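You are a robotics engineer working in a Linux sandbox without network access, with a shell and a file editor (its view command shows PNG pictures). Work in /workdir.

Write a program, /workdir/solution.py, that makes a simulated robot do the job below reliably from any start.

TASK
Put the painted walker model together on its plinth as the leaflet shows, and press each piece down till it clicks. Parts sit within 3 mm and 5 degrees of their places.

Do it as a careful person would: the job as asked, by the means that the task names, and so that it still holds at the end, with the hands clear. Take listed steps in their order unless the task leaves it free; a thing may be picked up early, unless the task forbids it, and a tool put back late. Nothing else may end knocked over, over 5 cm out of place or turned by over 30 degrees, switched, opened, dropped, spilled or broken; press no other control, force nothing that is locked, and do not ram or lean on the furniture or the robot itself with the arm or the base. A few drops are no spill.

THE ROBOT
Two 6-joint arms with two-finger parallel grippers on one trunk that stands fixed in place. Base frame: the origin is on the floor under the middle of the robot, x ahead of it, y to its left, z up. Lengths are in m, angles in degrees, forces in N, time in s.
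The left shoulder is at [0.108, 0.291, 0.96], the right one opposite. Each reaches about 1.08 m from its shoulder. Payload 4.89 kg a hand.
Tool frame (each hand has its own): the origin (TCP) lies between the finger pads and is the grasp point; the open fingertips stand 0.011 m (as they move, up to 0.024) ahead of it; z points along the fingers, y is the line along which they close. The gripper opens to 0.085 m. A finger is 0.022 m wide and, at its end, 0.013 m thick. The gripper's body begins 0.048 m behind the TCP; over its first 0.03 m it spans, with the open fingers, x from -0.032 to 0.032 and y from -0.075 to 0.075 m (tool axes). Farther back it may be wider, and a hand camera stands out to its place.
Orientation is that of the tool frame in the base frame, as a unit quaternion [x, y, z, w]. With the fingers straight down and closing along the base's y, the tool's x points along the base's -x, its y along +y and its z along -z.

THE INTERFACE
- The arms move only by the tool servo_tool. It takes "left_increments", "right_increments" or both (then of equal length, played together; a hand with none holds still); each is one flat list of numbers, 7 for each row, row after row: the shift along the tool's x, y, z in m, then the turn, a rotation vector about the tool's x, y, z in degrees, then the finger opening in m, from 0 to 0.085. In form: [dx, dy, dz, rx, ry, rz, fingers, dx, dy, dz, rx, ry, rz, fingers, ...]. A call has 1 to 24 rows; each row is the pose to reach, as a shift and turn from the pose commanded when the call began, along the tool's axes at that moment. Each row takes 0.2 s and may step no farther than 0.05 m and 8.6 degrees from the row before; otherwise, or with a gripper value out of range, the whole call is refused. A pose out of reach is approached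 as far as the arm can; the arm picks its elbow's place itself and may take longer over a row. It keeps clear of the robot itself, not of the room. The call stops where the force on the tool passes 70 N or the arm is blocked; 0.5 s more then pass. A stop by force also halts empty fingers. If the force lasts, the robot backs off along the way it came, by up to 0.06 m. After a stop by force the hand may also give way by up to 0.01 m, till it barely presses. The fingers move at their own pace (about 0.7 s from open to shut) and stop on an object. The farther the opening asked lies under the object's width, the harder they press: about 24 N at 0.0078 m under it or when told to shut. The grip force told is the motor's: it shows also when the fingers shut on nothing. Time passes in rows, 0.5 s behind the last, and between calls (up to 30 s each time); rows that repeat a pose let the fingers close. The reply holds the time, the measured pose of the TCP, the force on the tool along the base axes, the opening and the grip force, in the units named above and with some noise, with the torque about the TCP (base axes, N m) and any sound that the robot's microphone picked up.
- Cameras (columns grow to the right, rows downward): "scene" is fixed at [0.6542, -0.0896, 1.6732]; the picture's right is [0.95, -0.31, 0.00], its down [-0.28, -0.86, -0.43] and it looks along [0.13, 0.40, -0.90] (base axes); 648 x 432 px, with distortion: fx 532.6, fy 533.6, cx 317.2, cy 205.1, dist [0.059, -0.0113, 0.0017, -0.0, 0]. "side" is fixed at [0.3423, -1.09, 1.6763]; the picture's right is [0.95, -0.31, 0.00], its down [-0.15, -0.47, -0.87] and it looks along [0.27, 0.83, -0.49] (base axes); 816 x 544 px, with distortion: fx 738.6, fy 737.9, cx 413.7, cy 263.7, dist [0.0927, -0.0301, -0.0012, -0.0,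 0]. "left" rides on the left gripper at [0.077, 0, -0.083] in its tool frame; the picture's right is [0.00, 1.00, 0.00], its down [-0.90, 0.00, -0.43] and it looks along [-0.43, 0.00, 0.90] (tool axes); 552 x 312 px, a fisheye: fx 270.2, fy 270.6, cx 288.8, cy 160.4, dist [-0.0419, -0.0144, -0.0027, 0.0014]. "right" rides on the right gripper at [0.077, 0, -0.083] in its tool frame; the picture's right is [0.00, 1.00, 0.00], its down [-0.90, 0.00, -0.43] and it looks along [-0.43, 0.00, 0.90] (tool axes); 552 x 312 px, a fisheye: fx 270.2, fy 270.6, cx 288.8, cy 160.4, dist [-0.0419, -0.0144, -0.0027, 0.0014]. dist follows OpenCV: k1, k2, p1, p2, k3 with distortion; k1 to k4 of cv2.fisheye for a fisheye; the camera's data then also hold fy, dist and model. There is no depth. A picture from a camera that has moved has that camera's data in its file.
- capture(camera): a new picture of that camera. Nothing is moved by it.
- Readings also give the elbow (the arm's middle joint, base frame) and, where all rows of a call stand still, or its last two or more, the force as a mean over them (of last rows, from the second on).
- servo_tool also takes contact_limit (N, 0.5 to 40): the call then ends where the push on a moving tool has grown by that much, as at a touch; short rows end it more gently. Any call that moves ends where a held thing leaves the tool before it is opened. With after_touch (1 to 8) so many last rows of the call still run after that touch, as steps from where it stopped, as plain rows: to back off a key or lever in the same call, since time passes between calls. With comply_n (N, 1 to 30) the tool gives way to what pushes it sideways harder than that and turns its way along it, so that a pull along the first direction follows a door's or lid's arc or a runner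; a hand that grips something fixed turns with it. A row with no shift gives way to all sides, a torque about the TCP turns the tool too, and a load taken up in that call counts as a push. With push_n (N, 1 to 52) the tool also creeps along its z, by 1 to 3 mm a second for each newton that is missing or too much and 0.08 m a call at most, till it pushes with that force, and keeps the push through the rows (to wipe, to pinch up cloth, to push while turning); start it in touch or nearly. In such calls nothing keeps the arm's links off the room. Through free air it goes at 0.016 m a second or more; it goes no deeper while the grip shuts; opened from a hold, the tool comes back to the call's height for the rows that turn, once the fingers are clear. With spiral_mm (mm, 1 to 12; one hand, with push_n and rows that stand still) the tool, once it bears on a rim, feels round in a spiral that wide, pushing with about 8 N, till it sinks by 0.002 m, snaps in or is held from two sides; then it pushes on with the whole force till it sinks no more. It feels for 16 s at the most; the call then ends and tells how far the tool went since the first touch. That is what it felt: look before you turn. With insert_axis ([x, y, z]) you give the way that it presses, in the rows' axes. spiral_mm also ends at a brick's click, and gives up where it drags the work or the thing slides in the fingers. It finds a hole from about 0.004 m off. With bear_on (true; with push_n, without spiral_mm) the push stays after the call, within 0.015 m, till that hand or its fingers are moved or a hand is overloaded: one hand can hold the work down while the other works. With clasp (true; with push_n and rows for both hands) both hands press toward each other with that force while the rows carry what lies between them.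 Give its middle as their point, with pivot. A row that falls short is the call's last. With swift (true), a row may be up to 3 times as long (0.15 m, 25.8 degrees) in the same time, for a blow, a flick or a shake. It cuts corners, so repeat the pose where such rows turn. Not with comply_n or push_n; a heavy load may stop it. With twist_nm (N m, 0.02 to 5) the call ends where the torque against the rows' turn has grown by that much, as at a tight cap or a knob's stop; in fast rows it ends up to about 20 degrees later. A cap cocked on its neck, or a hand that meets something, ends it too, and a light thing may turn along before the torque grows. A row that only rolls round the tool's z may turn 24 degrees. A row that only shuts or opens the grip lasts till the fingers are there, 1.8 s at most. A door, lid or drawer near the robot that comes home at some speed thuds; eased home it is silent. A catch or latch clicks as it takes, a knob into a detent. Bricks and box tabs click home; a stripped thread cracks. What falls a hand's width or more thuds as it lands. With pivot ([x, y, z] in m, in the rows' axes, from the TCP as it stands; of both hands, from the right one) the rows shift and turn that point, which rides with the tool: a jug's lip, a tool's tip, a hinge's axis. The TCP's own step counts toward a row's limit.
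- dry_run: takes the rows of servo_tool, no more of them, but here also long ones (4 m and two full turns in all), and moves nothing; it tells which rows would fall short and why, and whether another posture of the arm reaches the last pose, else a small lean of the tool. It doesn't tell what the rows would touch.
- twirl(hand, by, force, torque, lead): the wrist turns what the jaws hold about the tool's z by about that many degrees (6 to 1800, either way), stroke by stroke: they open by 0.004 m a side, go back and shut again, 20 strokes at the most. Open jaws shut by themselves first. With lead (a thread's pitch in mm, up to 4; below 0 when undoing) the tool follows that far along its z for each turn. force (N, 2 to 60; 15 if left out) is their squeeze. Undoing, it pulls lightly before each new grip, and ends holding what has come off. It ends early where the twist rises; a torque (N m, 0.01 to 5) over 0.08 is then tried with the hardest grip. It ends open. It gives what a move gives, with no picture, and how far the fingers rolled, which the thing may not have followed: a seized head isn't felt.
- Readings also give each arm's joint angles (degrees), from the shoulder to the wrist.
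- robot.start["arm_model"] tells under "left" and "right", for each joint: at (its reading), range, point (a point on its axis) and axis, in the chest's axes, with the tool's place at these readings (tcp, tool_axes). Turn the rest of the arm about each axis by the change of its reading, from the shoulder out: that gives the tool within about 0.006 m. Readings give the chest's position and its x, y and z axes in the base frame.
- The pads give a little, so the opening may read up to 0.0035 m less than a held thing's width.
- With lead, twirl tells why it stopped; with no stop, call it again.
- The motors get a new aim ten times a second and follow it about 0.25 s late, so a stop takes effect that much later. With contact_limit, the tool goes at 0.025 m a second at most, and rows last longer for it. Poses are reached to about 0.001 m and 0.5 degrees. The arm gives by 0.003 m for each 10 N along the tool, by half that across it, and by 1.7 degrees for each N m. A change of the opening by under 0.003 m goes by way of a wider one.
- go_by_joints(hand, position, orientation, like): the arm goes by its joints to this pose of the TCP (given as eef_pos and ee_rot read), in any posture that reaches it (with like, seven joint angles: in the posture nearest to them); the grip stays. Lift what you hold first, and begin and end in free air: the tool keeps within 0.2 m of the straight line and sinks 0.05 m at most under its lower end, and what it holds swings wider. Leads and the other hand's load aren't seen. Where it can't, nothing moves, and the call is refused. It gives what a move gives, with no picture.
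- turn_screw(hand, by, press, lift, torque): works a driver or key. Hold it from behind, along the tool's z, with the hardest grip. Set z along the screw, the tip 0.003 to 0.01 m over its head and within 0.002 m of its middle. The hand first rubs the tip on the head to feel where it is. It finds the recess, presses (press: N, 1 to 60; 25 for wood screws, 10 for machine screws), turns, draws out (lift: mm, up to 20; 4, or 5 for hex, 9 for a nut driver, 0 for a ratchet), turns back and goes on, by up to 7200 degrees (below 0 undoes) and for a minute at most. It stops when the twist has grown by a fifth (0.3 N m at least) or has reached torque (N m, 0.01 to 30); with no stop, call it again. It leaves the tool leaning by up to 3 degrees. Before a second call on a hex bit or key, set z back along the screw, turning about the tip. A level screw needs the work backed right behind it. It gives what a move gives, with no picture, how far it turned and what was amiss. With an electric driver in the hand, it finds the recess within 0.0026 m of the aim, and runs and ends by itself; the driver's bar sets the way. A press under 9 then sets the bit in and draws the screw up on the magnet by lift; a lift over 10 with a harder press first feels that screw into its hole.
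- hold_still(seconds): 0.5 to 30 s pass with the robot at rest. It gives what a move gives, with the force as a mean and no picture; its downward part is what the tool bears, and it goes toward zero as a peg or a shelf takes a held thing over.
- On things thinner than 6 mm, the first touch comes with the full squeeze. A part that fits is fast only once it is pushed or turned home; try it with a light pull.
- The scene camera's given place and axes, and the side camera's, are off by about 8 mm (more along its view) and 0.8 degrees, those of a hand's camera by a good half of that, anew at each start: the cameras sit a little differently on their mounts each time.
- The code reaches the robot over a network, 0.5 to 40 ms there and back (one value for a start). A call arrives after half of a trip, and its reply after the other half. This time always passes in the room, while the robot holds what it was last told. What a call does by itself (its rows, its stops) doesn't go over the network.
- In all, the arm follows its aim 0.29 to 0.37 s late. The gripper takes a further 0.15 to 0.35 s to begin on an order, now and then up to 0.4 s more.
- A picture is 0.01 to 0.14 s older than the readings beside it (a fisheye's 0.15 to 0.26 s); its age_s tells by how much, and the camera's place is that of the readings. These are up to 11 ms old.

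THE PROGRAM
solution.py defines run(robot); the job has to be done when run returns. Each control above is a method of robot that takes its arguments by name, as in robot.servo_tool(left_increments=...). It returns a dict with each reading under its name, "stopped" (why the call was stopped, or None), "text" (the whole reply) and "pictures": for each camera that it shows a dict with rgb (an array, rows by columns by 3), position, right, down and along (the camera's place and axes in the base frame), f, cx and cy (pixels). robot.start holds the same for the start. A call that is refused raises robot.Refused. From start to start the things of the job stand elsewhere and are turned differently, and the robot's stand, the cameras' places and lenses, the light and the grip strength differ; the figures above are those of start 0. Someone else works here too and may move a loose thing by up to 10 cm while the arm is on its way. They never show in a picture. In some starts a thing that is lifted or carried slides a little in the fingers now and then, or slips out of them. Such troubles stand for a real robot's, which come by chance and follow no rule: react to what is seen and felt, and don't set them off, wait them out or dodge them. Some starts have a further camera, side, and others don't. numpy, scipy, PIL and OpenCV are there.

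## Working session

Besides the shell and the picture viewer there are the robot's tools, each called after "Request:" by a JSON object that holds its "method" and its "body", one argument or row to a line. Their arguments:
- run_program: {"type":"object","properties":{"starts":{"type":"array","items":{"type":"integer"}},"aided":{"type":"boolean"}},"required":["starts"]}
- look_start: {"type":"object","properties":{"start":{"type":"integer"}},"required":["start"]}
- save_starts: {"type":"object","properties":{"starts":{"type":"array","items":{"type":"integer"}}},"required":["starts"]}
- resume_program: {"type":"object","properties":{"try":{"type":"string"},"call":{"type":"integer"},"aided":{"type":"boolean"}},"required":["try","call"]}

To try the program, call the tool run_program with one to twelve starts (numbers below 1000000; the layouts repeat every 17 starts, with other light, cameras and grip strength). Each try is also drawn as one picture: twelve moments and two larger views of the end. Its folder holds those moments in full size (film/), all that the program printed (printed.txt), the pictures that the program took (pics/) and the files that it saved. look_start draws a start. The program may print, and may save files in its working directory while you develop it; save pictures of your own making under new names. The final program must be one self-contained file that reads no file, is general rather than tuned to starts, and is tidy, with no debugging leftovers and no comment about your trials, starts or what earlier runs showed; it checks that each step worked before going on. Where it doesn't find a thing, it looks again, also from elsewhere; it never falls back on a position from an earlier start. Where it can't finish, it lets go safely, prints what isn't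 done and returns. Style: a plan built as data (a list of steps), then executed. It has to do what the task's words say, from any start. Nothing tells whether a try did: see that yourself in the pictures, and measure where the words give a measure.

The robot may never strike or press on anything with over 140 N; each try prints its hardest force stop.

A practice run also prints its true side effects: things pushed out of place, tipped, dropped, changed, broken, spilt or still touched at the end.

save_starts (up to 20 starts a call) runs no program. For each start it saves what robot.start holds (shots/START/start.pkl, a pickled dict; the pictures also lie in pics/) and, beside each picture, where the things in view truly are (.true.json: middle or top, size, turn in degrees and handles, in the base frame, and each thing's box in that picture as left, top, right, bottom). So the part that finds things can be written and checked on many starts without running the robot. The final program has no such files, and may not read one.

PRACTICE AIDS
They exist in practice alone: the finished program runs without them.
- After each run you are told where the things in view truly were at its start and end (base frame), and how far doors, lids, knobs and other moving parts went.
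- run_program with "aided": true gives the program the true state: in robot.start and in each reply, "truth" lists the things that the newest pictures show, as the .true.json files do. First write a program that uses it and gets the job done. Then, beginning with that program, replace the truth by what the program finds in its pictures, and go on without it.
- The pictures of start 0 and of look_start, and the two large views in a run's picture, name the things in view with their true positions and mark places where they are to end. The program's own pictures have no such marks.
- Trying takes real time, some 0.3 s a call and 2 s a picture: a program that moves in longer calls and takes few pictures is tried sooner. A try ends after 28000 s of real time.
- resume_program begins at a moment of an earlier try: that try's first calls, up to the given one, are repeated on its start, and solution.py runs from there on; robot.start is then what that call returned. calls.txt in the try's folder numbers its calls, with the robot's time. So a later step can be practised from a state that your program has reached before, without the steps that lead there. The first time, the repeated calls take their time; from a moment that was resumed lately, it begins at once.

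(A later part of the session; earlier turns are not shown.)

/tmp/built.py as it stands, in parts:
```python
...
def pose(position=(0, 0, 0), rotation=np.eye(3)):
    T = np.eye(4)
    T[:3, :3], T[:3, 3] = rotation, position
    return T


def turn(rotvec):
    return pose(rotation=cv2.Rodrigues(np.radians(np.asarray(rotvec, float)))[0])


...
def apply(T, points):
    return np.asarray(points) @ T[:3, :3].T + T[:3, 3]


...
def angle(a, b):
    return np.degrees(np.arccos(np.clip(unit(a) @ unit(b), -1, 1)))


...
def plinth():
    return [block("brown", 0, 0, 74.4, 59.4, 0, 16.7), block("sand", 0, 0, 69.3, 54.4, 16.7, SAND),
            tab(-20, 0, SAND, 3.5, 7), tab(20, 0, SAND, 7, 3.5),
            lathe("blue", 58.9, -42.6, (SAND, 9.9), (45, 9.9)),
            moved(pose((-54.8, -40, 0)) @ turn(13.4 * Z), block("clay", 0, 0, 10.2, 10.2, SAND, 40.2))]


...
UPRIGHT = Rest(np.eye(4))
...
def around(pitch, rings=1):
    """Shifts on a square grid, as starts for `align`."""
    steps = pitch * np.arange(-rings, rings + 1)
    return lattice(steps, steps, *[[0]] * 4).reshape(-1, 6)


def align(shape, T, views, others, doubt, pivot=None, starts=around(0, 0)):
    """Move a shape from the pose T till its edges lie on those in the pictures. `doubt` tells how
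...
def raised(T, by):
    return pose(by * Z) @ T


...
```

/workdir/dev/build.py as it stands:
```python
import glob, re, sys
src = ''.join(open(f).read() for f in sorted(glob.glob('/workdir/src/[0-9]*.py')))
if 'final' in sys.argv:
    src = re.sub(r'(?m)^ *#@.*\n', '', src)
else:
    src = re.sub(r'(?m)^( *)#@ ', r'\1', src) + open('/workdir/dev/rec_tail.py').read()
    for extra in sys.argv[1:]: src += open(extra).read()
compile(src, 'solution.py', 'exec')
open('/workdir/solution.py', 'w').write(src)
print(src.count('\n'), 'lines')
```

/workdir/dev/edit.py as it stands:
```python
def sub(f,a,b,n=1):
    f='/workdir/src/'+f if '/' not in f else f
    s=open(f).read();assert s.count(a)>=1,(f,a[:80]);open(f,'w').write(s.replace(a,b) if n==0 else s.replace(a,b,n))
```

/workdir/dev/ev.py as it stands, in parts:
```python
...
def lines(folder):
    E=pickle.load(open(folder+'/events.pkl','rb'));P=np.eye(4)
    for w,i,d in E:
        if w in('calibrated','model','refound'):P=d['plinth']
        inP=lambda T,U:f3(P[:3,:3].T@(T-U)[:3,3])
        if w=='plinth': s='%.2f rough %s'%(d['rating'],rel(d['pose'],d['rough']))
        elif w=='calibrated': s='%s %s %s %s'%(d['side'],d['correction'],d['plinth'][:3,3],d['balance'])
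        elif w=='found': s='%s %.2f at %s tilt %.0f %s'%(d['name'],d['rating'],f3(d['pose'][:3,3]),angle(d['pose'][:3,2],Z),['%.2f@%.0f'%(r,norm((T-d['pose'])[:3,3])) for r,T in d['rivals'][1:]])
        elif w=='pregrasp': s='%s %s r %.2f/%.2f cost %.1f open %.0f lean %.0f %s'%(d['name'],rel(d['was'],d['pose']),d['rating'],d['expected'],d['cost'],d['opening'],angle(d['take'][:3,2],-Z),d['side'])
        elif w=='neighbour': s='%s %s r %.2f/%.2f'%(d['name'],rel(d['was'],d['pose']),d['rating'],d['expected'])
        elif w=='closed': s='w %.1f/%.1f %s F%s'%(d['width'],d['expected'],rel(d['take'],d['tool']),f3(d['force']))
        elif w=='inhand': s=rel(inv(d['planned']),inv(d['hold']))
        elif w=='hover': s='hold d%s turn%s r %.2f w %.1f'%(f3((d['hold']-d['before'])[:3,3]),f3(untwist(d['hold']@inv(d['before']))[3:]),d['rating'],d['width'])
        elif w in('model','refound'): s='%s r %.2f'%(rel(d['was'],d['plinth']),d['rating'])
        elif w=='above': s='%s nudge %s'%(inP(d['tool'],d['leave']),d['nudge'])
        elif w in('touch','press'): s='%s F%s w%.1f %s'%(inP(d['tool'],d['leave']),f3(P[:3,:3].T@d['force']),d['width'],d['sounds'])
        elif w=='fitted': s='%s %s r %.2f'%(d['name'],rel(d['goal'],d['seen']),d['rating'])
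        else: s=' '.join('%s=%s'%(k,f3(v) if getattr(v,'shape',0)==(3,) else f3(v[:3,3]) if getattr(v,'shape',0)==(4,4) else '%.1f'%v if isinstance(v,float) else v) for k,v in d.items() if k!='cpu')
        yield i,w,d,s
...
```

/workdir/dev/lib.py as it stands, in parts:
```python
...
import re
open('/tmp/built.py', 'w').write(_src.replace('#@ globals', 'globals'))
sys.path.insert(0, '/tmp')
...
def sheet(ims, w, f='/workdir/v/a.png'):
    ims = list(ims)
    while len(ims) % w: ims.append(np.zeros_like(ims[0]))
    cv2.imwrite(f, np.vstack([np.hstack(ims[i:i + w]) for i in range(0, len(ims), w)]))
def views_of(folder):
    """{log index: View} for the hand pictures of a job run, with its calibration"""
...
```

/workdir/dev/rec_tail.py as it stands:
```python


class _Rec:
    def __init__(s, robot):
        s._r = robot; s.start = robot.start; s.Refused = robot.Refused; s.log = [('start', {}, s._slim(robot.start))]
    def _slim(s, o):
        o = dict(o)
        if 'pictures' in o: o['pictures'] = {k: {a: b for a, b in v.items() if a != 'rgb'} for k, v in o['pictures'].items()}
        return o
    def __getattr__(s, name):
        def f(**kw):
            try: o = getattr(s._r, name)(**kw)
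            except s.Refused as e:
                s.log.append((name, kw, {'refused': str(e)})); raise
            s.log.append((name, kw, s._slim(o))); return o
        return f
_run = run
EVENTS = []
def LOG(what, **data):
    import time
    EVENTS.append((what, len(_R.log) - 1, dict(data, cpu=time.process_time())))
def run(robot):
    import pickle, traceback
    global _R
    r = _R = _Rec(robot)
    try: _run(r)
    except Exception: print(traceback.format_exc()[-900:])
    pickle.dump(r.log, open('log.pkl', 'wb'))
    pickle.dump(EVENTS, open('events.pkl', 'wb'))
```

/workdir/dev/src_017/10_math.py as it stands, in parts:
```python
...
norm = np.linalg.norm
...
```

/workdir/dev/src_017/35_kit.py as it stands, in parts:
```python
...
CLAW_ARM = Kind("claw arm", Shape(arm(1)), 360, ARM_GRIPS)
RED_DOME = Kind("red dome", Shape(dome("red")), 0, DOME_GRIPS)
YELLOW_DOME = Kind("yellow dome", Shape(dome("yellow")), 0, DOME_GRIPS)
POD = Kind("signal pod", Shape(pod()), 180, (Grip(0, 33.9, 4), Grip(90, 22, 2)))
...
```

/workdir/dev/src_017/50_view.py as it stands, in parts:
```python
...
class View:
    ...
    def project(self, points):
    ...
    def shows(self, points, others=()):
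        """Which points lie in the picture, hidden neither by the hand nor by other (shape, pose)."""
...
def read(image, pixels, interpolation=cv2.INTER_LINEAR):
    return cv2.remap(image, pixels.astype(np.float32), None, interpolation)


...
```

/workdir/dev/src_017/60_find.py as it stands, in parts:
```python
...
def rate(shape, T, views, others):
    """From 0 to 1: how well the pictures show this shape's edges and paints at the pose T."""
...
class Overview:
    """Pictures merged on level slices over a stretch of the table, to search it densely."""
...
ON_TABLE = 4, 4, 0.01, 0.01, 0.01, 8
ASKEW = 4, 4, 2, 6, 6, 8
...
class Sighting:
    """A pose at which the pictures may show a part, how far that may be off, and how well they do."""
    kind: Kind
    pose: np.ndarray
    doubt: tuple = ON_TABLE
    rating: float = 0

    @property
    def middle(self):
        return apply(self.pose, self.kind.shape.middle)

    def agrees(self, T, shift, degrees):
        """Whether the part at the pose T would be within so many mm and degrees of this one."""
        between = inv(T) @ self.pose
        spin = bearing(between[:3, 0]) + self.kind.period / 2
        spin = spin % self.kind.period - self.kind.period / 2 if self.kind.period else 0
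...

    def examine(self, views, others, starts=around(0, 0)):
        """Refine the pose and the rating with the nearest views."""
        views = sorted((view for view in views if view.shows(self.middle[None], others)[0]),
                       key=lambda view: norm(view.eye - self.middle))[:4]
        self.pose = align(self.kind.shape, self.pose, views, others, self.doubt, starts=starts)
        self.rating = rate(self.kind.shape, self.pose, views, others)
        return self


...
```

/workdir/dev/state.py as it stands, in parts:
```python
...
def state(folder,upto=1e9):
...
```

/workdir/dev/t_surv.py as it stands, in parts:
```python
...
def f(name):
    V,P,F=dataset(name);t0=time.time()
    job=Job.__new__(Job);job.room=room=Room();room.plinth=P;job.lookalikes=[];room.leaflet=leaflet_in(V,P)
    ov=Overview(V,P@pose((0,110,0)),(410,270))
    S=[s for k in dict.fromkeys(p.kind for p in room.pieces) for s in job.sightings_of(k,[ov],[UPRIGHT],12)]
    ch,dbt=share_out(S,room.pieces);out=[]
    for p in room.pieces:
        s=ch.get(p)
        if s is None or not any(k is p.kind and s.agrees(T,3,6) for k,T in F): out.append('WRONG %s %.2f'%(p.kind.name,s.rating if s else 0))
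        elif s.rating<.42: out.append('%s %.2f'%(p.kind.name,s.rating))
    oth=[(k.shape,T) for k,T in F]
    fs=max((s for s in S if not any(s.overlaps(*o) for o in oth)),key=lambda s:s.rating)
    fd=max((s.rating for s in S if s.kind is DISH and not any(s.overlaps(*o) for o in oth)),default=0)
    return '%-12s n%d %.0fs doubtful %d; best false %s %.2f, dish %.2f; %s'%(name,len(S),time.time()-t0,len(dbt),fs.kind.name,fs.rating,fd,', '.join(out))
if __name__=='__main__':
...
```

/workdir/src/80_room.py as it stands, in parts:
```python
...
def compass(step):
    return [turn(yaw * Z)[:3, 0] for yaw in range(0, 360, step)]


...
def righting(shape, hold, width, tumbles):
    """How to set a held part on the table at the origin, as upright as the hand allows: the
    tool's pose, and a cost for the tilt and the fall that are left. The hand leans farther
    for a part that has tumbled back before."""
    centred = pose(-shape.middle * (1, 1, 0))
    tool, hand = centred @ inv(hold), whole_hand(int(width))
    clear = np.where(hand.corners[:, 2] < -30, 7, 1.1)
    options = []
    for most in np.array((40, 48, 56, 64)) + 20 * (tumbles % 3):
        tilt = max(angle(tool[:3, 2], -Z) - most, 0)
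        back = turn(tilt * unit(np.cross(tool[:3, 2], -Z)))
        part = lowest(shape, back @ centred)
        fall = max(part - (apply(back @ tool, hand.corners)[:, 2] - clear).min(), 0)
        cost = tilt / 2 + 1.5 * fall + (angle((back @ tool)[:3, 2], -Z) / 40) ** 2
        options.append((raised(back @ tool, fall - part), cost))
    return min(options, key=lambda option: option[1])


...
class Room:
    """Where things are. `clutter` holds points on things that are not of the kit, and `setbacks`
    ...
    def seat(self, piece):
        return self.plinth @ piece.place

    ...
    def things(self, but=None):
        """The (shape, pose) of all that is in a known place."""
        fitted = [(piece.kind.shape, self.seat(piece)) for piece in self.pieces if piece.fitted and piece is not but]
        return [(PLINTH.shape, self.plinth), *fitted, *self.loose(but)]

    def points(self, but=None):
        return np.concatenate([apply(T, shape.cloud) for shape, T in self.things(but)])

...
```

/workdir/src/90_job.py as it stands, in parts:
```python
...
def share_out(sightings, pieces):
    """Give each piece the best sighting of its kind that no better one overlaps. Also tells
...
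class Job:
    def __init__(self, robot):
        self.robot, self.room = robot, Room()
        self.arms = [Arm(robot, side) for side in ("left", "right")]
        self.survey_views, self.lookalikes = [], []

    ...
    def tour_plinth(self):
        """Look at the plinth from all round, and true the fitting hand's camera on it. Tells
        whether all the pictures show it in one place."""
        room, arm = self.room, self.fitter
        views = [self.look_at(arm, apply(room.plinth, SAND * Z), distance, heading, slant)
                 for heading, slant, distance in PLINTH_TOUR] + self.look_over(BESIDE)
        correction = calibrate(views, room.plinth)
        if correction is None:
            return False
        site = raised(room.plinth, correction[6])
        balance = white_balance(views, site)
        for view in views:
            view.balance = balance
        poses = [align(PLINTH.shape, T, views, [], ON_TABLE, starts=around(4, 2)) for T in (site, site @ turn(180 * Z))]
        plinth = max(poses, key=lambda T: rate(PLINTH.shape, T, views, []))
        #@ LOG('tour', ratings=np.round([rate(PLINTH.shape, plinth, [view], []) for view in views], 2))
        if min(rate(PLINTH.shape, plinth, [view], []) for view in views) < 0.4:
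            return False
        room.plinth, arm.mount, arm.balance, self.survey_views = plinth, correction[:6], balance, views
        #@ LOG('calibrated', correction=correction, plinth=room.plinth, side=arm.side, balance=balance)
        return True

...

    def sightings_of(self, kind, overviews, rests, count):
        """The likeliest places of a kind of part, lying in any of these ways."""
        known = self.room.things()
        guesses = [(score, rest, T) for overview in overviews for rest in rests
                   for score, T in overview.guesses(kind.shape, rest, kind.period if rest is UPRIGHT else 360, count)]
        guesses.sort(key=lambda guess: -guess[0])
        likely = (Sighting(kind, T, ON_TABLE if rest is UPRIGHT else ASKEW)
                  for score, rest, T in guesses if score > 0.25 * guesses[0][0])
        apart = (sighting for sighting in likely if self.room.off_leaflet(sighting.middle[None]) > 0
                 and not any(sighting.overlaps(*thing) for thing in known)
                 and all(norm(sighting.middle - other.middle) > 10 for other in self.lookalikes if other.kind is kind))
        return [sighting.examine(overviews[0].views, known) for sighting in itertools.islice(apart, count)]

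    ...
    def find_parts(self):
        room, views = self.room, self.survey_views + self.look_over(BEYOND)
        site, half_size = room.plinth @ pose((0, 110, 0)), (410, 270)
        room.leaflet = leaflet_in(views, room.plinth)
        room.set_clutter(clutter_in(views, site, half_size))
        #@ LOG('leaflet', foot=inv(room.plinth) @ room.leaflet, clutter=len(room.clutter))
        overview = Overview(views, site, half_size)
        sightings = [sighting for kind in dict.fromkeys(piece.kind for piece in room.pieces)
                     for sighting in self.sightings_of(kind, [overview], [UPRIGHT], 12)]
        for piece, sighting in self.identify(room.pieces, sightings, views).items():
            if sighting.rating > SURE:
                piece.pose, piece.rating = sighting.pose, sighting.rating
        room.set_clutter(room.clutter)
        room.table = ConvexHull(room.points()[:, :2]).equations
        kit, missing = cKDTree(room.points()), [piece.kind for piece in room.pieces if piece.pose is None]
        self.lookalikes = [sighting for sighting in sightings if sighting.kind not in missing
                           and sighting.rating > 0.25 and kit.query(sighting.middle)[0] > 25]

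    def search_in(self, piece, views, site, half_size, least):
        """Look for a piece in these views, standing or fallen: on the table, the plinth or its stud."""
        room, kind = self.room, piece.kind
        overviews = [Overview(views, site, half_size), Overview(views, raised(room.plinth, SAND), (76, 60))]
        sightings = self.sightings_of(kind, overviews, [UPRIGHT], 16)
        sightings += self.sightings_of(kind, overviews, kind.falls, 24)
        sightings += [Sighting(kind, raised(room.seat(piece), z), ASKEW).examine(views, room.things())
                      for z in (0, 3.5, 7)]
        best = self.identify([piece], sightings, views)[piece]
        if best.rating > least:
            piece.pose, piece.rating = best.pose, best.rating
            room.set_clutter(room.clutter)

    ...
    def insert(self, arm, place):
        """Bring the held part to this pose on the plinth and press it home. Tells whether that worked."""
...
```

Request:
{"method": "run_program", "body": {
  "starts": [0,4],
  "aided": true
}}

```text
start 0: the program ran to its end; ended at 1652 s after 565 calls; force stops 0; side effects: none; picture: runs/019_start0/film.png
truly, at the start (base frame, m): walker plinth middle [0.717, 0.225, 0.763], turned -89.0 degrees; red leg middle [0.669, 0.335, 0.772], turned -179.0 degrees; yellow leg middle [0.692, 0.042, 0.772], turned -37.0 degrees; hip block middle [0.968, 0.401, 0.752], turned -32.0 degrees; green torso middle [0.941, 0.23, 0.762], turned -62.0 degrees; cream cockpit middle [0.769, 0.352, 0.756], turned -165.0 degrees; black engine middle [0.88, 0.043, 0.756], turned 163.0 degrees; copper exhaust pipe middle [0.795, 0.075, 0.759], turned 160.0 degrees; copper exhaust pipe middle [0.905, 0.144, 0.759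], turned -112.0 degrees; drill arm middle [0.874, 0.483, 0.769], turned 127.0 degrees; red shoulder dome middle [0.83, 0.371, 0.748], turned -166.0 degrees; claw arm middle [0.838, 0.174, 0.769], turned -31.0 degrees; yellow shoulder dome middle [0.788, 0.01, 0.748], turned 114.0 degrees; white signal pod middle [0.849, 0.293, 0.751], turned -62.0 degrees; radar dish middle [0.73, 0.446, 0.75], turned -137.0 degrees; round battlement middle [0.678, -0.04, 0.749], turned -90.0 degrees
truly, at the end (base frame, m): walker plinth middle [0.697, 0.16, 0.763], turned -87.0 degrees; red leg middle [0.669, 0.335, 0.772], turned -179.0 degrees; yellow leg middle [0.692, 0.042, 0.772], turned -37.0 degrees; hip block middle [0.969, 0.401, 0.752], turned -31.0 degrees; green torso middle [0.941, 0.23, 0.762], turned -62.0 degrees; cream cockpit middle [0.769, 0.352, 0.756], turned -165.0 degrees; black engine middle [0.88, 0.043, 0.756], turned 163.0 degrees; copper exhaust pipe middle [0.795, 0.075, 0.759], turned 160.0 degrees; copper exhaust pipe middle [0.905, 0.144, 0.759], turned -112.0 degrees; drill arm middle [0.873, 0.483, 0.769], turned 127.0 degrees; red shoulder dome middle [0.839, 0.356, 0.748], turned -11.0 degrees; claw arm middle [0.838, 0.174, 0.769], turned -31.0 degrees; yellow shoulder dome middle [0.92, 0.304, 0.748], turned 155.0 degrees; white signal pod middle [0.849, 0.293, 0.751], turned -62.0 degrees; radar dish middle [0.73, 0.446, 0.75], turned -137.0 degrees; cork holder middle [0.3, 0.725, 0.868], turned 0.0 degrees

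start 4: the program ran to its end; ended at 1452 s after 485 calls; force stops 0; side effects: none; picture: runs/019_start4/film.png
truly, at the start (base frame, m): walker plinth middle [0.799, 0.179, 0.763], turned -83.0 degrees; red leg middle [1.05, 0.266, 0.772], turned 152.0 degrees; yellow leg middle [0.945, -0.03, 0.772], turned 33.0 degrees; hip block middle [0.811, 0.366, 0.752], turned -41.0 degrees; green torso middle [0.937, 0.172, 0.762], turned 19.0 degrees; cream cockpit middle [0.753, 0.444, 0.756], turned 0.0 degrees; black engine middle [0.798, 0.041, 0.756], turned -168.0 degrees; copper exhaust pipe middle [0.864, 0.067, 0.759], turned -27.0 degrees; copper exhaust pipe middle [1.072, 0.218, 0.759], turned -33.0 degrees; drill arm middle [0.93, 0.314, 0.769], turned 141.0 degrees; red shoulder dome middle [0.943, 0.44, 0.748], turned 171.0 degrees; claw arm middle [0.928, 0.064, 0.769], turned -175.0 degrees; yellow shoulder dome middle [0.823, -0.022, 0.748], turned -133.0 degrees; white signal pod middle [0.766, -0.009, 0.751], turned -21.0 degrees; radar dish middle [0.742, 0.307, 0.75], turned -91.0 degrees; round battlement middle [0.778, -0.09, 0.749], turned -90.0 degrees
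truly, at the end (base frame, m): walker plinth middle [0.799, 0.179, 0.763], turned -83.0 degrees; red leg middle [1.05, 0.266, 0.772], turned 152.0 degrees; yellow leg middle [0.945, -0.03, 0.772], turned 33.0 degrees; hip block middle [0.811, 0.366, 0.752], turned -41.0 degrees; green torso middle [0.937, 0.172, 0.762], turned 19.0 degrees; cream cockpit middle [0.753, 0.444, 0.756], turned 0.0 degrees; black engine middle [0.798, 0.041, 0.756], turned -168.0 degrees; copper exhaust pipe middle [0.864, 0.067, 0.759], turned -27.0 degrees; copper exhaust pipe middle [1.072, 0.218, 0.759], turned -33.0 degrees; drill arm middle [0.93, 0.314, 0.769], turned 141.0 degrees; red shoulder dome middle [0.872, 0.361, 0.748], turned -74.0 degrees; claw arm middle [0.928, 0.064, 0.769], turned -175.0 degrees; yellow shoulder dome middle [0.888, 0.434, 0.748], turned -11.0 degrees; white signal pod middle [0.766, -0.009, 0.751], turned -21.0 degrees; radar dish middle [0.742, 0.307, 0.75], turned -91.0 degrees; cork holder middle [0.4, 0.675, 0.868], turned 0.0 degrees
```

```bash
cd /workdir/dev; export OMP_NUM_THREADS=1 OPENBLAS_NUM_THREADS=1; cat > t_flip.py <<'E'
from ev import *
for f in sorted(glob.glob('/workdir/runs/'+sys.argv[1]+'*')):
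    out='';r=[]
    for i,w,d,s in lines(f):
        if w=='flipped': out+='\n flipped:'
        if w=='plan': out+=' %.0f>%.0f(z%.0f)'%(d['tilt'],d['left'],d['to'][2,3]-741)
        if w in('missed','slipped','bump'): out+=' '+w
        if w=='neighbour': r.append((round(d['rating']/d['expected'],2),round(norm((d['pose']-d['was'])[:3,3]),1),d['name']))
    print(f,out,open(f+'/printed.txt').read()[-300:]);print(len(r),sorted(r)[:8],sorted(r,key=lambda x:-x[1])[:4])
E
python3 t_flip.py 019
```

```text
/workdir/runs/019_start0  0>91(z20)
 flipped: 129>53(z11) 0>91(z20)
 flipped: 179>72(z14) 179>78(z14) 0>107(z23) missed
 flipped: 169>63(z12) 109>11(z2) missed 122>18(z4) 158>55(z11) missed 107>8(z2) 114>15(z3) 131>27(z6) missed 106>7(z1) missed
 flipped: 180>73(z14) 179>78(z14) 
26 [(0.93, np.float64(0.0), 'signal pod'), (0.95, np.float64(0.2), 'signal pod'), (0.96, np.float64(0.3), 'claw arm'), (0.96, np.float64(0.3), 'signal pod'), (0.98, np.float64(0.3), 'cockpit'), (0.99, np.float64(0.3), 'engine'), (0.99, np.float64(0.3), 'engine'), (1.0, np.float64(0.1), 'signal pod')] [(1.02, np.float64(0.6), 'torso'), (1.04, np.float64(0.6), 'hip block'), (1.17, np.float64(0.5), 'radar dish'), (1.03, np.float64(0.5), 'hip block')]
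/workdir/runs/019_start4  0>107(z23)
 flipped: 177>72(z14) 178>76(z14) 178>56(z44) 0>91(z20)
 flipped: 89>1(z-0) 0>107(z23)
 flipped: 177>70(z13) 179>76(z14) 178>56(z44) slipped 0>107(z23)
 flipped: 179>72(z14) 179>76(z14) 180>57(z44) 
44 [(0.85, np.float64(0.2), 'drill arm'), (0.86, np.float64(0.3), 'drill arm'), (0.87, np.float64(0.2), 'drill arm'), (0.89, np.float64(0.3), 'drill arm'), (0.9, np.float64(0.1), 'drill arm'), (0.9, np.float64(0.2), 'drill arm'), (0.9, np.float64(0.2), 'drill arm'), (0.9, np.float64(0.3), 'drill arm')] [(0.95, np.float64(0.5), 'cockpit'), (0.93, np.float64(0.5), 'cockpit'), (0.91, np.float64(0.4), 'drill arm'), (0.94, np.float64(0.4), 'cockpit')]
```

```bash
cd /workdir/dev; export OMP_NUM_THREADS=1 OPENBLAS_NUM_THREADS=1; python3 ev.py 019_start0 plinth,tour,calibrated,model,refound | cut -c1-160; python3 ev.py 019_start0 found,pregrasp,closed,missed,setdown,flipped 230 480 | sed 's/red dome//;s/yellow dome//' | cut -c1-120
```

```text
3 plinth 0.81 rough [-12.8 -3.9 8.6 |0.0 -0.0 0.0]
23 tour ratings=[0.44 0.   0.   0.   0.   0.   0.   0.   0.  ]
28 plinth 0.82 rough [-12.6 -2.8 8.4 |0.0 -0.0 0.1]
48 tour ratings=[0.81 0.77 0.81 0.79 0.81 0.84 0.78 0.83 0.81]
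48 calibrated left [ 3.7  -0.18  7.64 -0.64 -0.24  0.39 -8.06] [696.84 160.31 740.72] [0.87 0.85 0.82]
130 calibrated right [-2.06  5.48 -0.58  0.54  0.27  0.61] [696.84 160.31 740.72] [0.81 0.8  0.77]
230 pregrasp  [0.2 0.4 0.0 |-0.0 -0.0 0.4] r 0.60/0.75 cost 45.3 open 46 lean 43 left
232 closed w 27.7/27.5 [0.2 0.4 -0.5 |0.0 -0.2 0.4] F(-0.6 0.1 -0.6)
237 setdown tool=(845.8 361.2 777.3) leave=(844.8 360.6 762.7) force=(0.1 0.4 1.5)
259 found  0.66 at (834.9 408.0 755.8) tilt 180 ['0.66@0', '0.66@0', '0.66@0']
262 pregrasp  [1.4 0.2 0.0 |0.0 -0.0 0.1] r 0.50/0.37 cost 9.7 open 46 lean 43 left
263 missed tool=(877.6 -105.9 782.9) take=(883.2 -114.2 766.7) force=(0.1 -0.3 3.2)
264 flipped done=True
286 found  0.45 at (885.5 -121.8 755.9) tilt 169 ['0.43@16', '0.41@2', '0.41@3']
288 pregrasp  [3.2 -0.8 -0.5 |0.1 -0.1 0.6] r 0.21/0.45 cost 45.9 open 46 lean 43 left
310 found  0.48 at (876.5 -109.8 748.6) tilt 109 ['0.45@1', '0.42@17', '0.42@16']
313 pregrasp  [0.1 -0.0 -0.4 |1.4 -0.0 0.5] r 0.58/0.48 cost 19.0 open 44 lean 50 left
314 missed tool=(863.6 -52.8 791.0) take=(871.1 -85.2 759.6) force=(-0.4 0.4 3.2)
337 found  0.35 at (887.3 -118.7 751.3) tilt 122 ['0.34@7', '0.33@9', '0.32@4']
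342 pregrasp  [-1.6 -4.1 3.1 |-0.2 -0.0 -0.1] r 0.49/0.35 cost 28.8 open 44 lean 56 right
365 found  0.36 at (874.6 -106.3 751.4) tilt 158 ['0.36@0', '0.36@1', '0.35@0']
370 pregrasp  [1.3 -2.4 -0.8 |0.0 0.1 -0.3] r 0.65/0.36 cost 44.8 open 45 lean 56 right
375 closed w 43.6/27.4 [1.3 -1.2 -2.2 |-0.2 0.1 0.1] F(0.3 -4.7 16.0)
376 missed tool=(880.3 -122.1 763.6) take=(881.2 -120.6 761.3) force=(-0.2 -0.4 -0.5)
398 found  0.56 at (877.5 -109.7 753.2) tilt 107 ['0.53@3', '0.50@8', '0.49@6']
400 pregrasp  [-0.3 -6.1 2.1 |-2.3 -0.1 -0.7] r 0.48/0.56 cost 17.8 open 44 lean 35 left
413 found  0.56 at (877.3 -110.0 753.3) tilt 114 ['0.42@16', '0.38@13', '0.37@14']
416 pregrasp  [-1.5 4.9 3.3 |-1.1 -0.0 -0.5] r 0.45/0.56 cost 20.0 open 45 lean 35 left
437 found  0.40 at (886.4 -118.8 750.5) tilt 131 ['0.40@18', '0.39@11', '0.37@13']
442 pregrasp  [-0.6 -0.2 0.7 |-2.4 -0.1 -2.1] r 0.39/0.40 cost 32.1 open 45 lean 56 right
447 closed w 0.0/26.8 [1.9 3.5 -2.6 |-0.1 0.2 0.2] F(10.7 -2.2 19.0)
448 missed tool=(882.5 -144.5 762.5) take=(879.3 -142.4 759.5) force=(-1.8 1.0 2.0)
471 found  0.55 at (885.7 -103.6 751.8) tilt 106 ['0.52@17', '0.52@9', '0.51@9']
473 pregrasp  [0.3 1.3 -1.5 |-0.2 -0.0 -0.1] r 0.52/0.55 cost 17.2 open 44 lean 35 left
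474 missed tool=(861.5 -84.0 784.5) take=(868.8 -90.5 766.3) force=(-0.6 -0.5 0.5)
```

```bash
cd /workdir/dev; export OMP_NUM_THREADS=1 OPENBLAS_NUM_THREADS=1; python3 ev.py 019_start0 found,looked,plan,pregrasp,closed,missed,setdown,flipped,slipped,leaflet 48 262 | grep -v "looked n=0" | grep -i -E "dome|missed|setdown|slipped|flipped|leaflet" | cut -c1-150;  python3 ev.py 019_start0 found,plan 474 600 | cut -c1-140
```

```text
56 leaflet foot=(8.9 340.9 0.0) clutter=34766
62 found red dome 0.81 at (830.2 371.1 740.7) tilt 0 ['0.52@496', '0.51@483', '0.48@485']
62 found yellow dome 0.73 at (788.4 9.9 740.7) tilt 0 ['0.33@99']
62 plan name=red dome fitting=False tilt=0.0 left=91.0 at=(830.2 371.1 740.7) to=(857.6 372.6 761.3) cost=3.8
64 pregrasp red dome [0.1 -0.0 -0.0 |-0.0 0.0 -1.0] r 0.61/0.81 cost 3.8 open 46 lean 43 left
72 setdown tool=(831.1 373.5 767.5) leave=(830.8 372.7 770.6) force=(-0.5 0.0 0.6)
76 flipped done=True
95 found red dome 0.52 at (857.9 376.7 754.8) tilt 116 ['0.51@13', '0.51@1', '0.50@4']
125 found red dome 0.47 at (878.9 -116.3 760.4) tilt 129 ['0.45@491', '0.44@493', '0.44@493']
125 plan name=red dome fitting=False tilt=128.5 left=52.5 at=(878.9 -116.3 760.4) to=(869.8 103.7 751.7) cost=47.2
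133 pregrasp red dome [3.5 0.2 -4.4 |-1.2 -0.0 -1.0] r 0.57/0.47 cost 47.2 open 41 lean 12 right
156 found red dome 0.37 at (886.2 -121.9 740.7) tilt 0 ['0.38@9', '0.38@19', '0.37@0']
156 plan name=yellow dome fitting=False tilt=0.0 left=91.0 at=(788.4 9.9 740.7) to=(917.6 322.6 761.3) cost=3.9
160 pregrasp yellow dome [0.5 0.1 -0.0 |-0.0 0.0 -0.4] r 0.66/0.73 cost 3.9 open 46 lean 43 left
168 setdown tool=(894.2 335.9 767.2) leave=(894.8 335.9 769.2) force=(0.0 0.2 0.0)
172 flipped done=True
191 found yellow dome 0.79 at (894.1 334.3 756.0) tilt 179 ['0.79@0', '0.79@0', '0.79@0']
191 plan name=yellow dome fitting=False tilt=179.1 left=72.1 at=(894.1 334.3 756.0) to=(810.2 401.1 754.6) cost=43.2
193 pregrasp yellow dome [0.0 0.4 0.0 |0.0 0.0 -2.2] r 0.65/0.79 cost 43.2 open 46 lean 43 left
203 setdown tool=(803.9 411.5 777.4) leave=(800.9 410.7 761.6) force=(-0.3 0.8 -0.5)
227 found yellow dome 0.75 at (834.4 379.4 755.7) tilt 179 ['0.75@0', '0.75@0', '0.75@0']
227 plan name=yellow dome fitting=False tilt=179.3 left=77.6 at=(834.4 379.4 755.7) to=(841.6 372.6 755.2) cost=45.3
230 pregrasp yellow dome [0.2 0.4 0.0 |-0.0 -0.0 0.4] r 0.60/0.75 cost 45.3 open 46 lean 43 left
237 setdown tool=(845.8 361.2 777.3) leave=(844.8 360.6 762.7) force=(0.1 0.4 1.5)
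259 found yellow dome 0.66 at (834.9 408.0 755.8) tilt 180 ['0.66@0', '0.66@0', '0.66@0']
259 plan name=red dome fitting=False tilt=0.0 left=107.0 at=(886.2 -121.9 740.7) to=(795.6 222.3 764.4) cost=9.7
262 pregrasp red dome [1.4 0.2 0.0 |0.0 -0.0 0.1] r 0.50/0.37 cost 9.7 open 46 lean 43 left
495 found red dome 0.60 at (886.2 -95.6 757.4) tilt 153 ['0.59@1', '0.56@2', '0.55@3']
495 plan name=yellow dome fitting=False tilt=179.5 left=73.5 at=(834.9 408.0 755.8) to=(934.5 317.1 754.9) cost=43.8
527 found yellow dome 0.73 at (935.5 288.0 756.1) tilt 179 ['0.73@0', '0.73@0', '0.73@0']
527 plan name=yellow dome fitting=False tilt=179.3 left=77.7 at=(935.5 288.0 756.1) to=(918.7 331.4 755.2) cost=49.7
563 found yellow dome 0.76 at (919.7 303.8 755.7) tilt 179 ['0.76@0', '0.76@0', '0.76@0']
```

View /workdir/runs/019_start0/film.png

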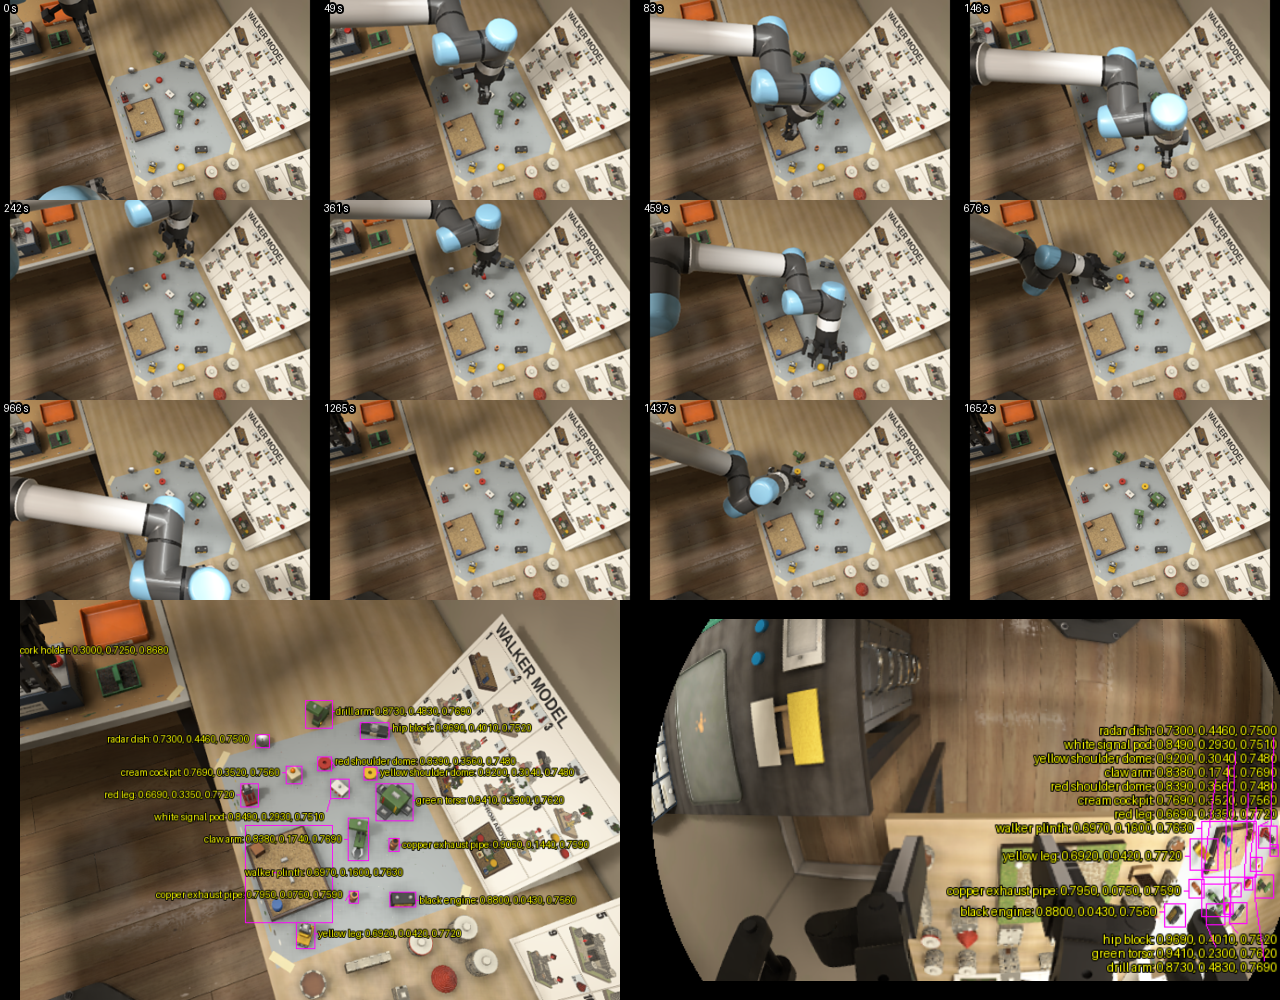

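```bash
cd /workdir/dev; export OMP_NUM_THREADS=1 OPENBLAS_NUM_THREADS=1; cat > t_roll.py <<'E'
from lib import *
log,E,get=views_of('/workdir/runs/019_start0')
idx=[i for i,(n,kw,o) in enumerate(log) if n=='capture' and 76<i<126]
ims=[]
for i in idx:
    v=get(i);p=np.array([850,368,750.]);u=v.project(p[None])[0];s=270*45/norm(v.eye-p)
    if not v.shows(p[None])[0]: continue
    M=np.array([[80/s,0,80-u[0]*80/s],[0,80/s,80-u[1]*80/s]]);im=cv2.warpAffine(v.rgb[...,::-1],M,(160,160),flags=cv2.INTER_CUBIC)
    t=[o['time_s'] for n,kw,o in log[:i+1] if 'time_s' in o][-1]
    cv2.putText(im,'%d %.0fs'%(i,t),(2,12),0,.45,(255,0,255));ims.append(im)
sheet(ims,7)
E
timeout 200 python3 t_roll.py
```

```text
(no output)
```

View /workdir/v/a.png

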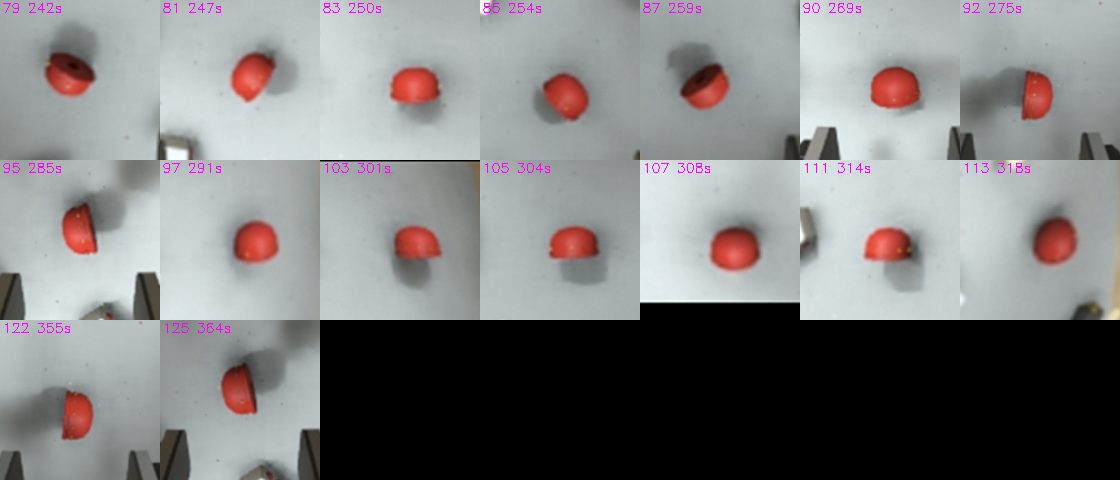

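```bash
cd /workdir/dev; export OMP_NUM_THREADS=1 OPENBLAS_NUM_THREADS=1; cat > /tmp/e.py <<'E'
import sys; sys.path.insert(0,'/workdir/dev')
from edit import sub
sub('60_find.py','''how far that may be off, and how well they do."""
    kind: Kind
    pose: np.ndarray
    doubt: tuple = ON_TABLE
''','''how far that may be off, and how well they do.
    It counts for less if the `earlier` views, taken while the part was elsewhere, show it too."""
    kind: Kind
    pose: np.ndarray
    doubt: tuple = ON_TABLE
    earlier: tuple = ()
''')
sub('60_find.py','''    def examine(self, views, others, starts=around(0, 0)):
        """Refine the pose and the rating with the nearest views."""
        views = sorted((view for view in views if view.shows(self.middle[None], others)[0]),
                       key=lambda view: norm(view.eye - self.middle))[:4]
        self.pose = align(self.kind.shape, self.pose, views, others, self.doubt, starts=starts)
        self.rating = rate(self.kind.shape, self.pose, views, others)
        return self
''','''    def nearest(self, views, others):
        return sorted((view for view in views if view.shows(self.middle[None], others)[0]),
                      key=lambda view: norm(view.eye - self.middle))[:4]

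    def examine(self, views, others, starts=around(0, 0)):
        """Refine the pose and the rating with the nearest views."""
        shape, views = self.kind.shape, self.nearest(views, others)
        self.pose = align(shape, self.pose, views, others, self.doubt, starts=starts)
        self.rating = rate(shape, self.pose, views, others)
        #@ self.raw = self.rating, rate(shape, self.pose, self.nearest(self.earlier, []), [])
        if rate(shape, self.pose, self.nearest(self.earlier, []), []) > 0.5 * self.rating:
            self.rating *= 0.6
        return self

    def tilted(self, rotvec):
        """The same, turned about its middle."""
        T = pose(self.middle) @ turn(rotvec) @ pose(-self.middle) @ self.pose
        return Sighting(self.kind, T, ASKEW, self.earlier)
''')
sub('90_job.py','self.survey_views, self.lookalikes = [], []','self.first_views, self.first_places, self.kinds_seen = [], None, set()')
sub('90_job.py','arm.balance, self.survey_views =','arm.balance, self.first_views =')
sub('90_job.py','self.survey_views + self.look_over','self.first_views + self.look_over')
sub('90_job.py','''    def sightings_of(self''','''    def earlier_views(self, kind, T):
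        """The first pictures of the table, unless they may show a part of the kit at this pose."""
        vacant = kind in self.kinds_seen and self.first_places.query(apply(T, kind.shape.middle))[0] > 25
        return self.first_views if vacant else ()

    def sightings_of(self''')
sub('90_job.py','ON_TABLE if rest is UPRIGHT else ASKEW)\n','ON_TABLE if rest is UPRIGHT else ASKEW, self.earlier_views(kind, T))\n')
sub('90_job.py','''for thing in known)
                 and all(norm(sighting.middle - other.middle) > 10 for other in self.lookalikes if other.kind is kind))
''','''for thing in known))
''')
sub('90_job.py','''        kit, missing = cKDTree(room.points()), [piece.kind for piece in room.pieces if piece.pose is None]
        self.lookalikes = [sighting for sighting in sightings if sighting.kind not in missing
                           and sighting.rating > 0.25 and kit.query(sighting.middle)[0] > 25]
''','''        self.first_places = cKDTree(room.points())
        self.kinds_seen = set(kinds) - {piece.kind for piece in room.pieces if piece.pose is None}
''')
sub('90_job.py','''        overview = Overview(views, site, half_size)
        sightings = [sighting for kind in dict.fromkeys(piece.kind for piece in room.pieces)
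                     for sighting in self.sightings_of(kind, [overview], [UPRIGHT], 12)]
''','''        overview, kinds = Overview(views, site, half_size), dict.fromkeys(piece.kind for piece in room.pieces)
        sightings = [sighting for kind in kinds for sighting in self.sightings_of(kind, [overview], [UPRIGHT], 12)]
''')
sub('90_job.py','''        sightings += [Sighting(kind, raised(room.seat(piece), z)''','''        sightings += [sighting.tilted(22 * way).examine(views, room.things()) for way in compass(60)
                      for sighting in sorted(sightings, key=lambda sighting: -sighting.rating)[:2]]
        sightings += [Sighting(kind, raised(room.seat(piece), z)''')
sub('80_room.py','''        tilt = max(angle(tool[:3, 2], -Z) - most, 0)
''','''        tilt = max(angle(tool[:3, 2], -Z) - most, 0)
        tilt = max(tilt, 90) if tilt > 60 else tilt
''')
sub('80_room.py','''as upright as the hand allows: the
    tool's pose, and a cost for the tilt and the fall that are left. The hand leans farther
    for a part that has tumbled back before."""''','''as upright as the hand allows, or else
    on its side: the tool's pose, and a cost for the tilt and the fall that are left. The hand
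    leans farther for a part that has been let go aslant before."""''')
E
python3 /tmp/e.py; cat > replay.py <<'E'
"""a Job with a run's knowledge, for offline searches on its pictures"""
from state import *
import built
def job_at(folder,upto):
    room,arms,cur=state(folder,upto);log,E,get=views_of('/workdir/runs/'+folder)
    job=Job.__new__(Job);job.room,job.arms=room,arms
    caps=[i for i,(n,kw,o) in enumerate(log) if n=='capture' and kw['camera'] in('left','right')]
    cal=[i for w,i,d in E if w=='calibrated'][0];plan=[i for w,i,d in E if w=='plan'][0]
    job.first_views=[get(i) for i in caps if i<=cal][-9:]
    r0=state(folder,plan-0.5)[0] if 0 else None
    first=Room();first.plinth=room.plinth
    for w,i,d in E:
        if w=='plan':break
        if w=='found':
            p=next(p for p in first.pieces if p.kind.name==d['name'] and p.pose is None);p.pose=d['pose']
            room.pieces[first.pieces.index(p)].rating=d['rating']
    job.first_places=cKDTree(first.points());job.kinds_seen={p.kind for p in first.pieces}
    def identify(pieces,sightings,views):
        job.last=sorted(sightings,key=lambda s:-s.rating);return share_out(sightings,pieces)[0]
    job.identify=identify
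    return job,cur,(lambda a,b:[get(i) for i in caps if a<=i<=b])
def show(job,n=5):
    shown=[]
    for s in job.last:
        if len(shown)<n and all(norm(s.middle-o.middle)>20 or (o is job.last[0] and len(shown)<2) for o in shown):
            shown.append(s);print('   %.2f'%s.rating,np.round(getattr(s,'raw',0),2),s.middle.round(),'tilt %.0f'%angle(s.pose[:3,2],Z))
E
sed -i "s|_src.replace('#@ globals', 'globals')|_src.replace('#@ globals', 'globals').replace('#@ self.raw', 'self.raw')|" lib.py
cat > t_cone.py <<'E'
from replay import *
job,p,V=job_at('019_start0',76);room=job.room
p.pose=None;t=time.time();job.search_in(p,V(77,88),pose((850,370,room.level)),(150,150),.3);print('local',time.time()-t);show(job)
p.pose=None;t=time.time();job.search_in(p,V(77,113),room.plinth@pose((0,110,0)),(480,270),.3);print('wide',time.time()-t);show(job)
p.pose=None;t=time.time();job.search_in(p,V(134,156),pose((880,-116,room.level)),(150,150),.3);print('at the cone',time.time()-t);show(job)
p.pose=None;t=time.time();job.search_in(p,V(476,495),pose((880,-116,room.level)),(150,150),.3);print('at the cone',time.time()-t);show(job)
E
timeout 500 python3 t_cone.py
```

```text
local 5.051402568817139
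   0.76 [0.76 0.  ] [850. 376. 754.] tilt 89
   0.75 [0.75 0.  ] [850. 376. 754.] tilt 90
   0.12 [0.12 0.  ] [694. 204. 888.] tilt 2
wide 19.738600730895996
   0.49 [0.49 0.  ] [858. 375. 751.] tilt 30
   0.49 [0.49 0.  ] [858. 376. 751.] tilt 31
   0.38 [0.64 0.49] [ 872. -122.  742.] tilt 140
   0.33 [0.54 0.44] [ 870. -104.  754.] tilt 114
   0.30 [0.5  0.46] [ 888. -111.  749.] tilt 0
at the cone 7.171319246292114
   0.28 [0.46 0.49] [ 881. -105.  744.] tilt 148
   0.28 [0.46 0.5 ] [ 881. -106.  744.] tilt 160
   0.28 [0.46 0.47] [ 880. -126.  752.] tilt 125
   0.00 [0. 0.] [695. 204. 881.] tilt 0
at the cone 5.796781778335571
   0.61 [0.61 0.  ] [889. -96. 751.] tilt 153
   0.59 [0.59 0.  ] [888. -95. 752.] tilt 161
   0.00 [0. 0.] [695. 204. 881.] tilt 0
```

```bash
cd /workdir/dev; export OMP_NUM_THREADS=1 OPENBLAS_NUM_THREADS=1; python3 -c "
from edit import sub
sub('30_parts.py','(0, 13.8), (2, 13.8), (8, 12.9), (12, 10.9)','(0, 13.8), (7.5, 13.2), (12, 10.9)')"; timeout 100 python3 -c "
from lib import *
print([round(angle(r.pose[:3,2],Z)) for r in RED_DOME.falls],RED_DOME.shape.centroid)"; timeout 500 python3 t_cone.py | head -9
```

```text
[180, 160, 117, 95] [-0.03 -0.03  6.33]
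local 3.6845831871032715
   0.75 [0.75 0.  ] [850. 376. 754.] tilt 90
   0.75 [0.75 0.  ] [850. 376. 754.] tilt 90
   0.12 [0.12 0.  ] [694. 204. 888.] tilt 2
wide 12.135667562484741
   0.49 [0.49 0.  ] [858. 375. 751.] tilt 30
   0.49 [0.49 0.  ] [858. 376. 751.] tilt 31
   0.38 [0.63 0.49] [ 872. -123.  742.] tilt 141
   0.33 [0.55 0.47] [869. -98. 755.] tilt 94
```

```bash
cd /workdir/dev; python3 build.py final; awk 'length>120{print FNR": "length": "$0}' ../solution.py | cut -c1-170; python3 build.py
```

```text
1809 lines
1865 lines
```

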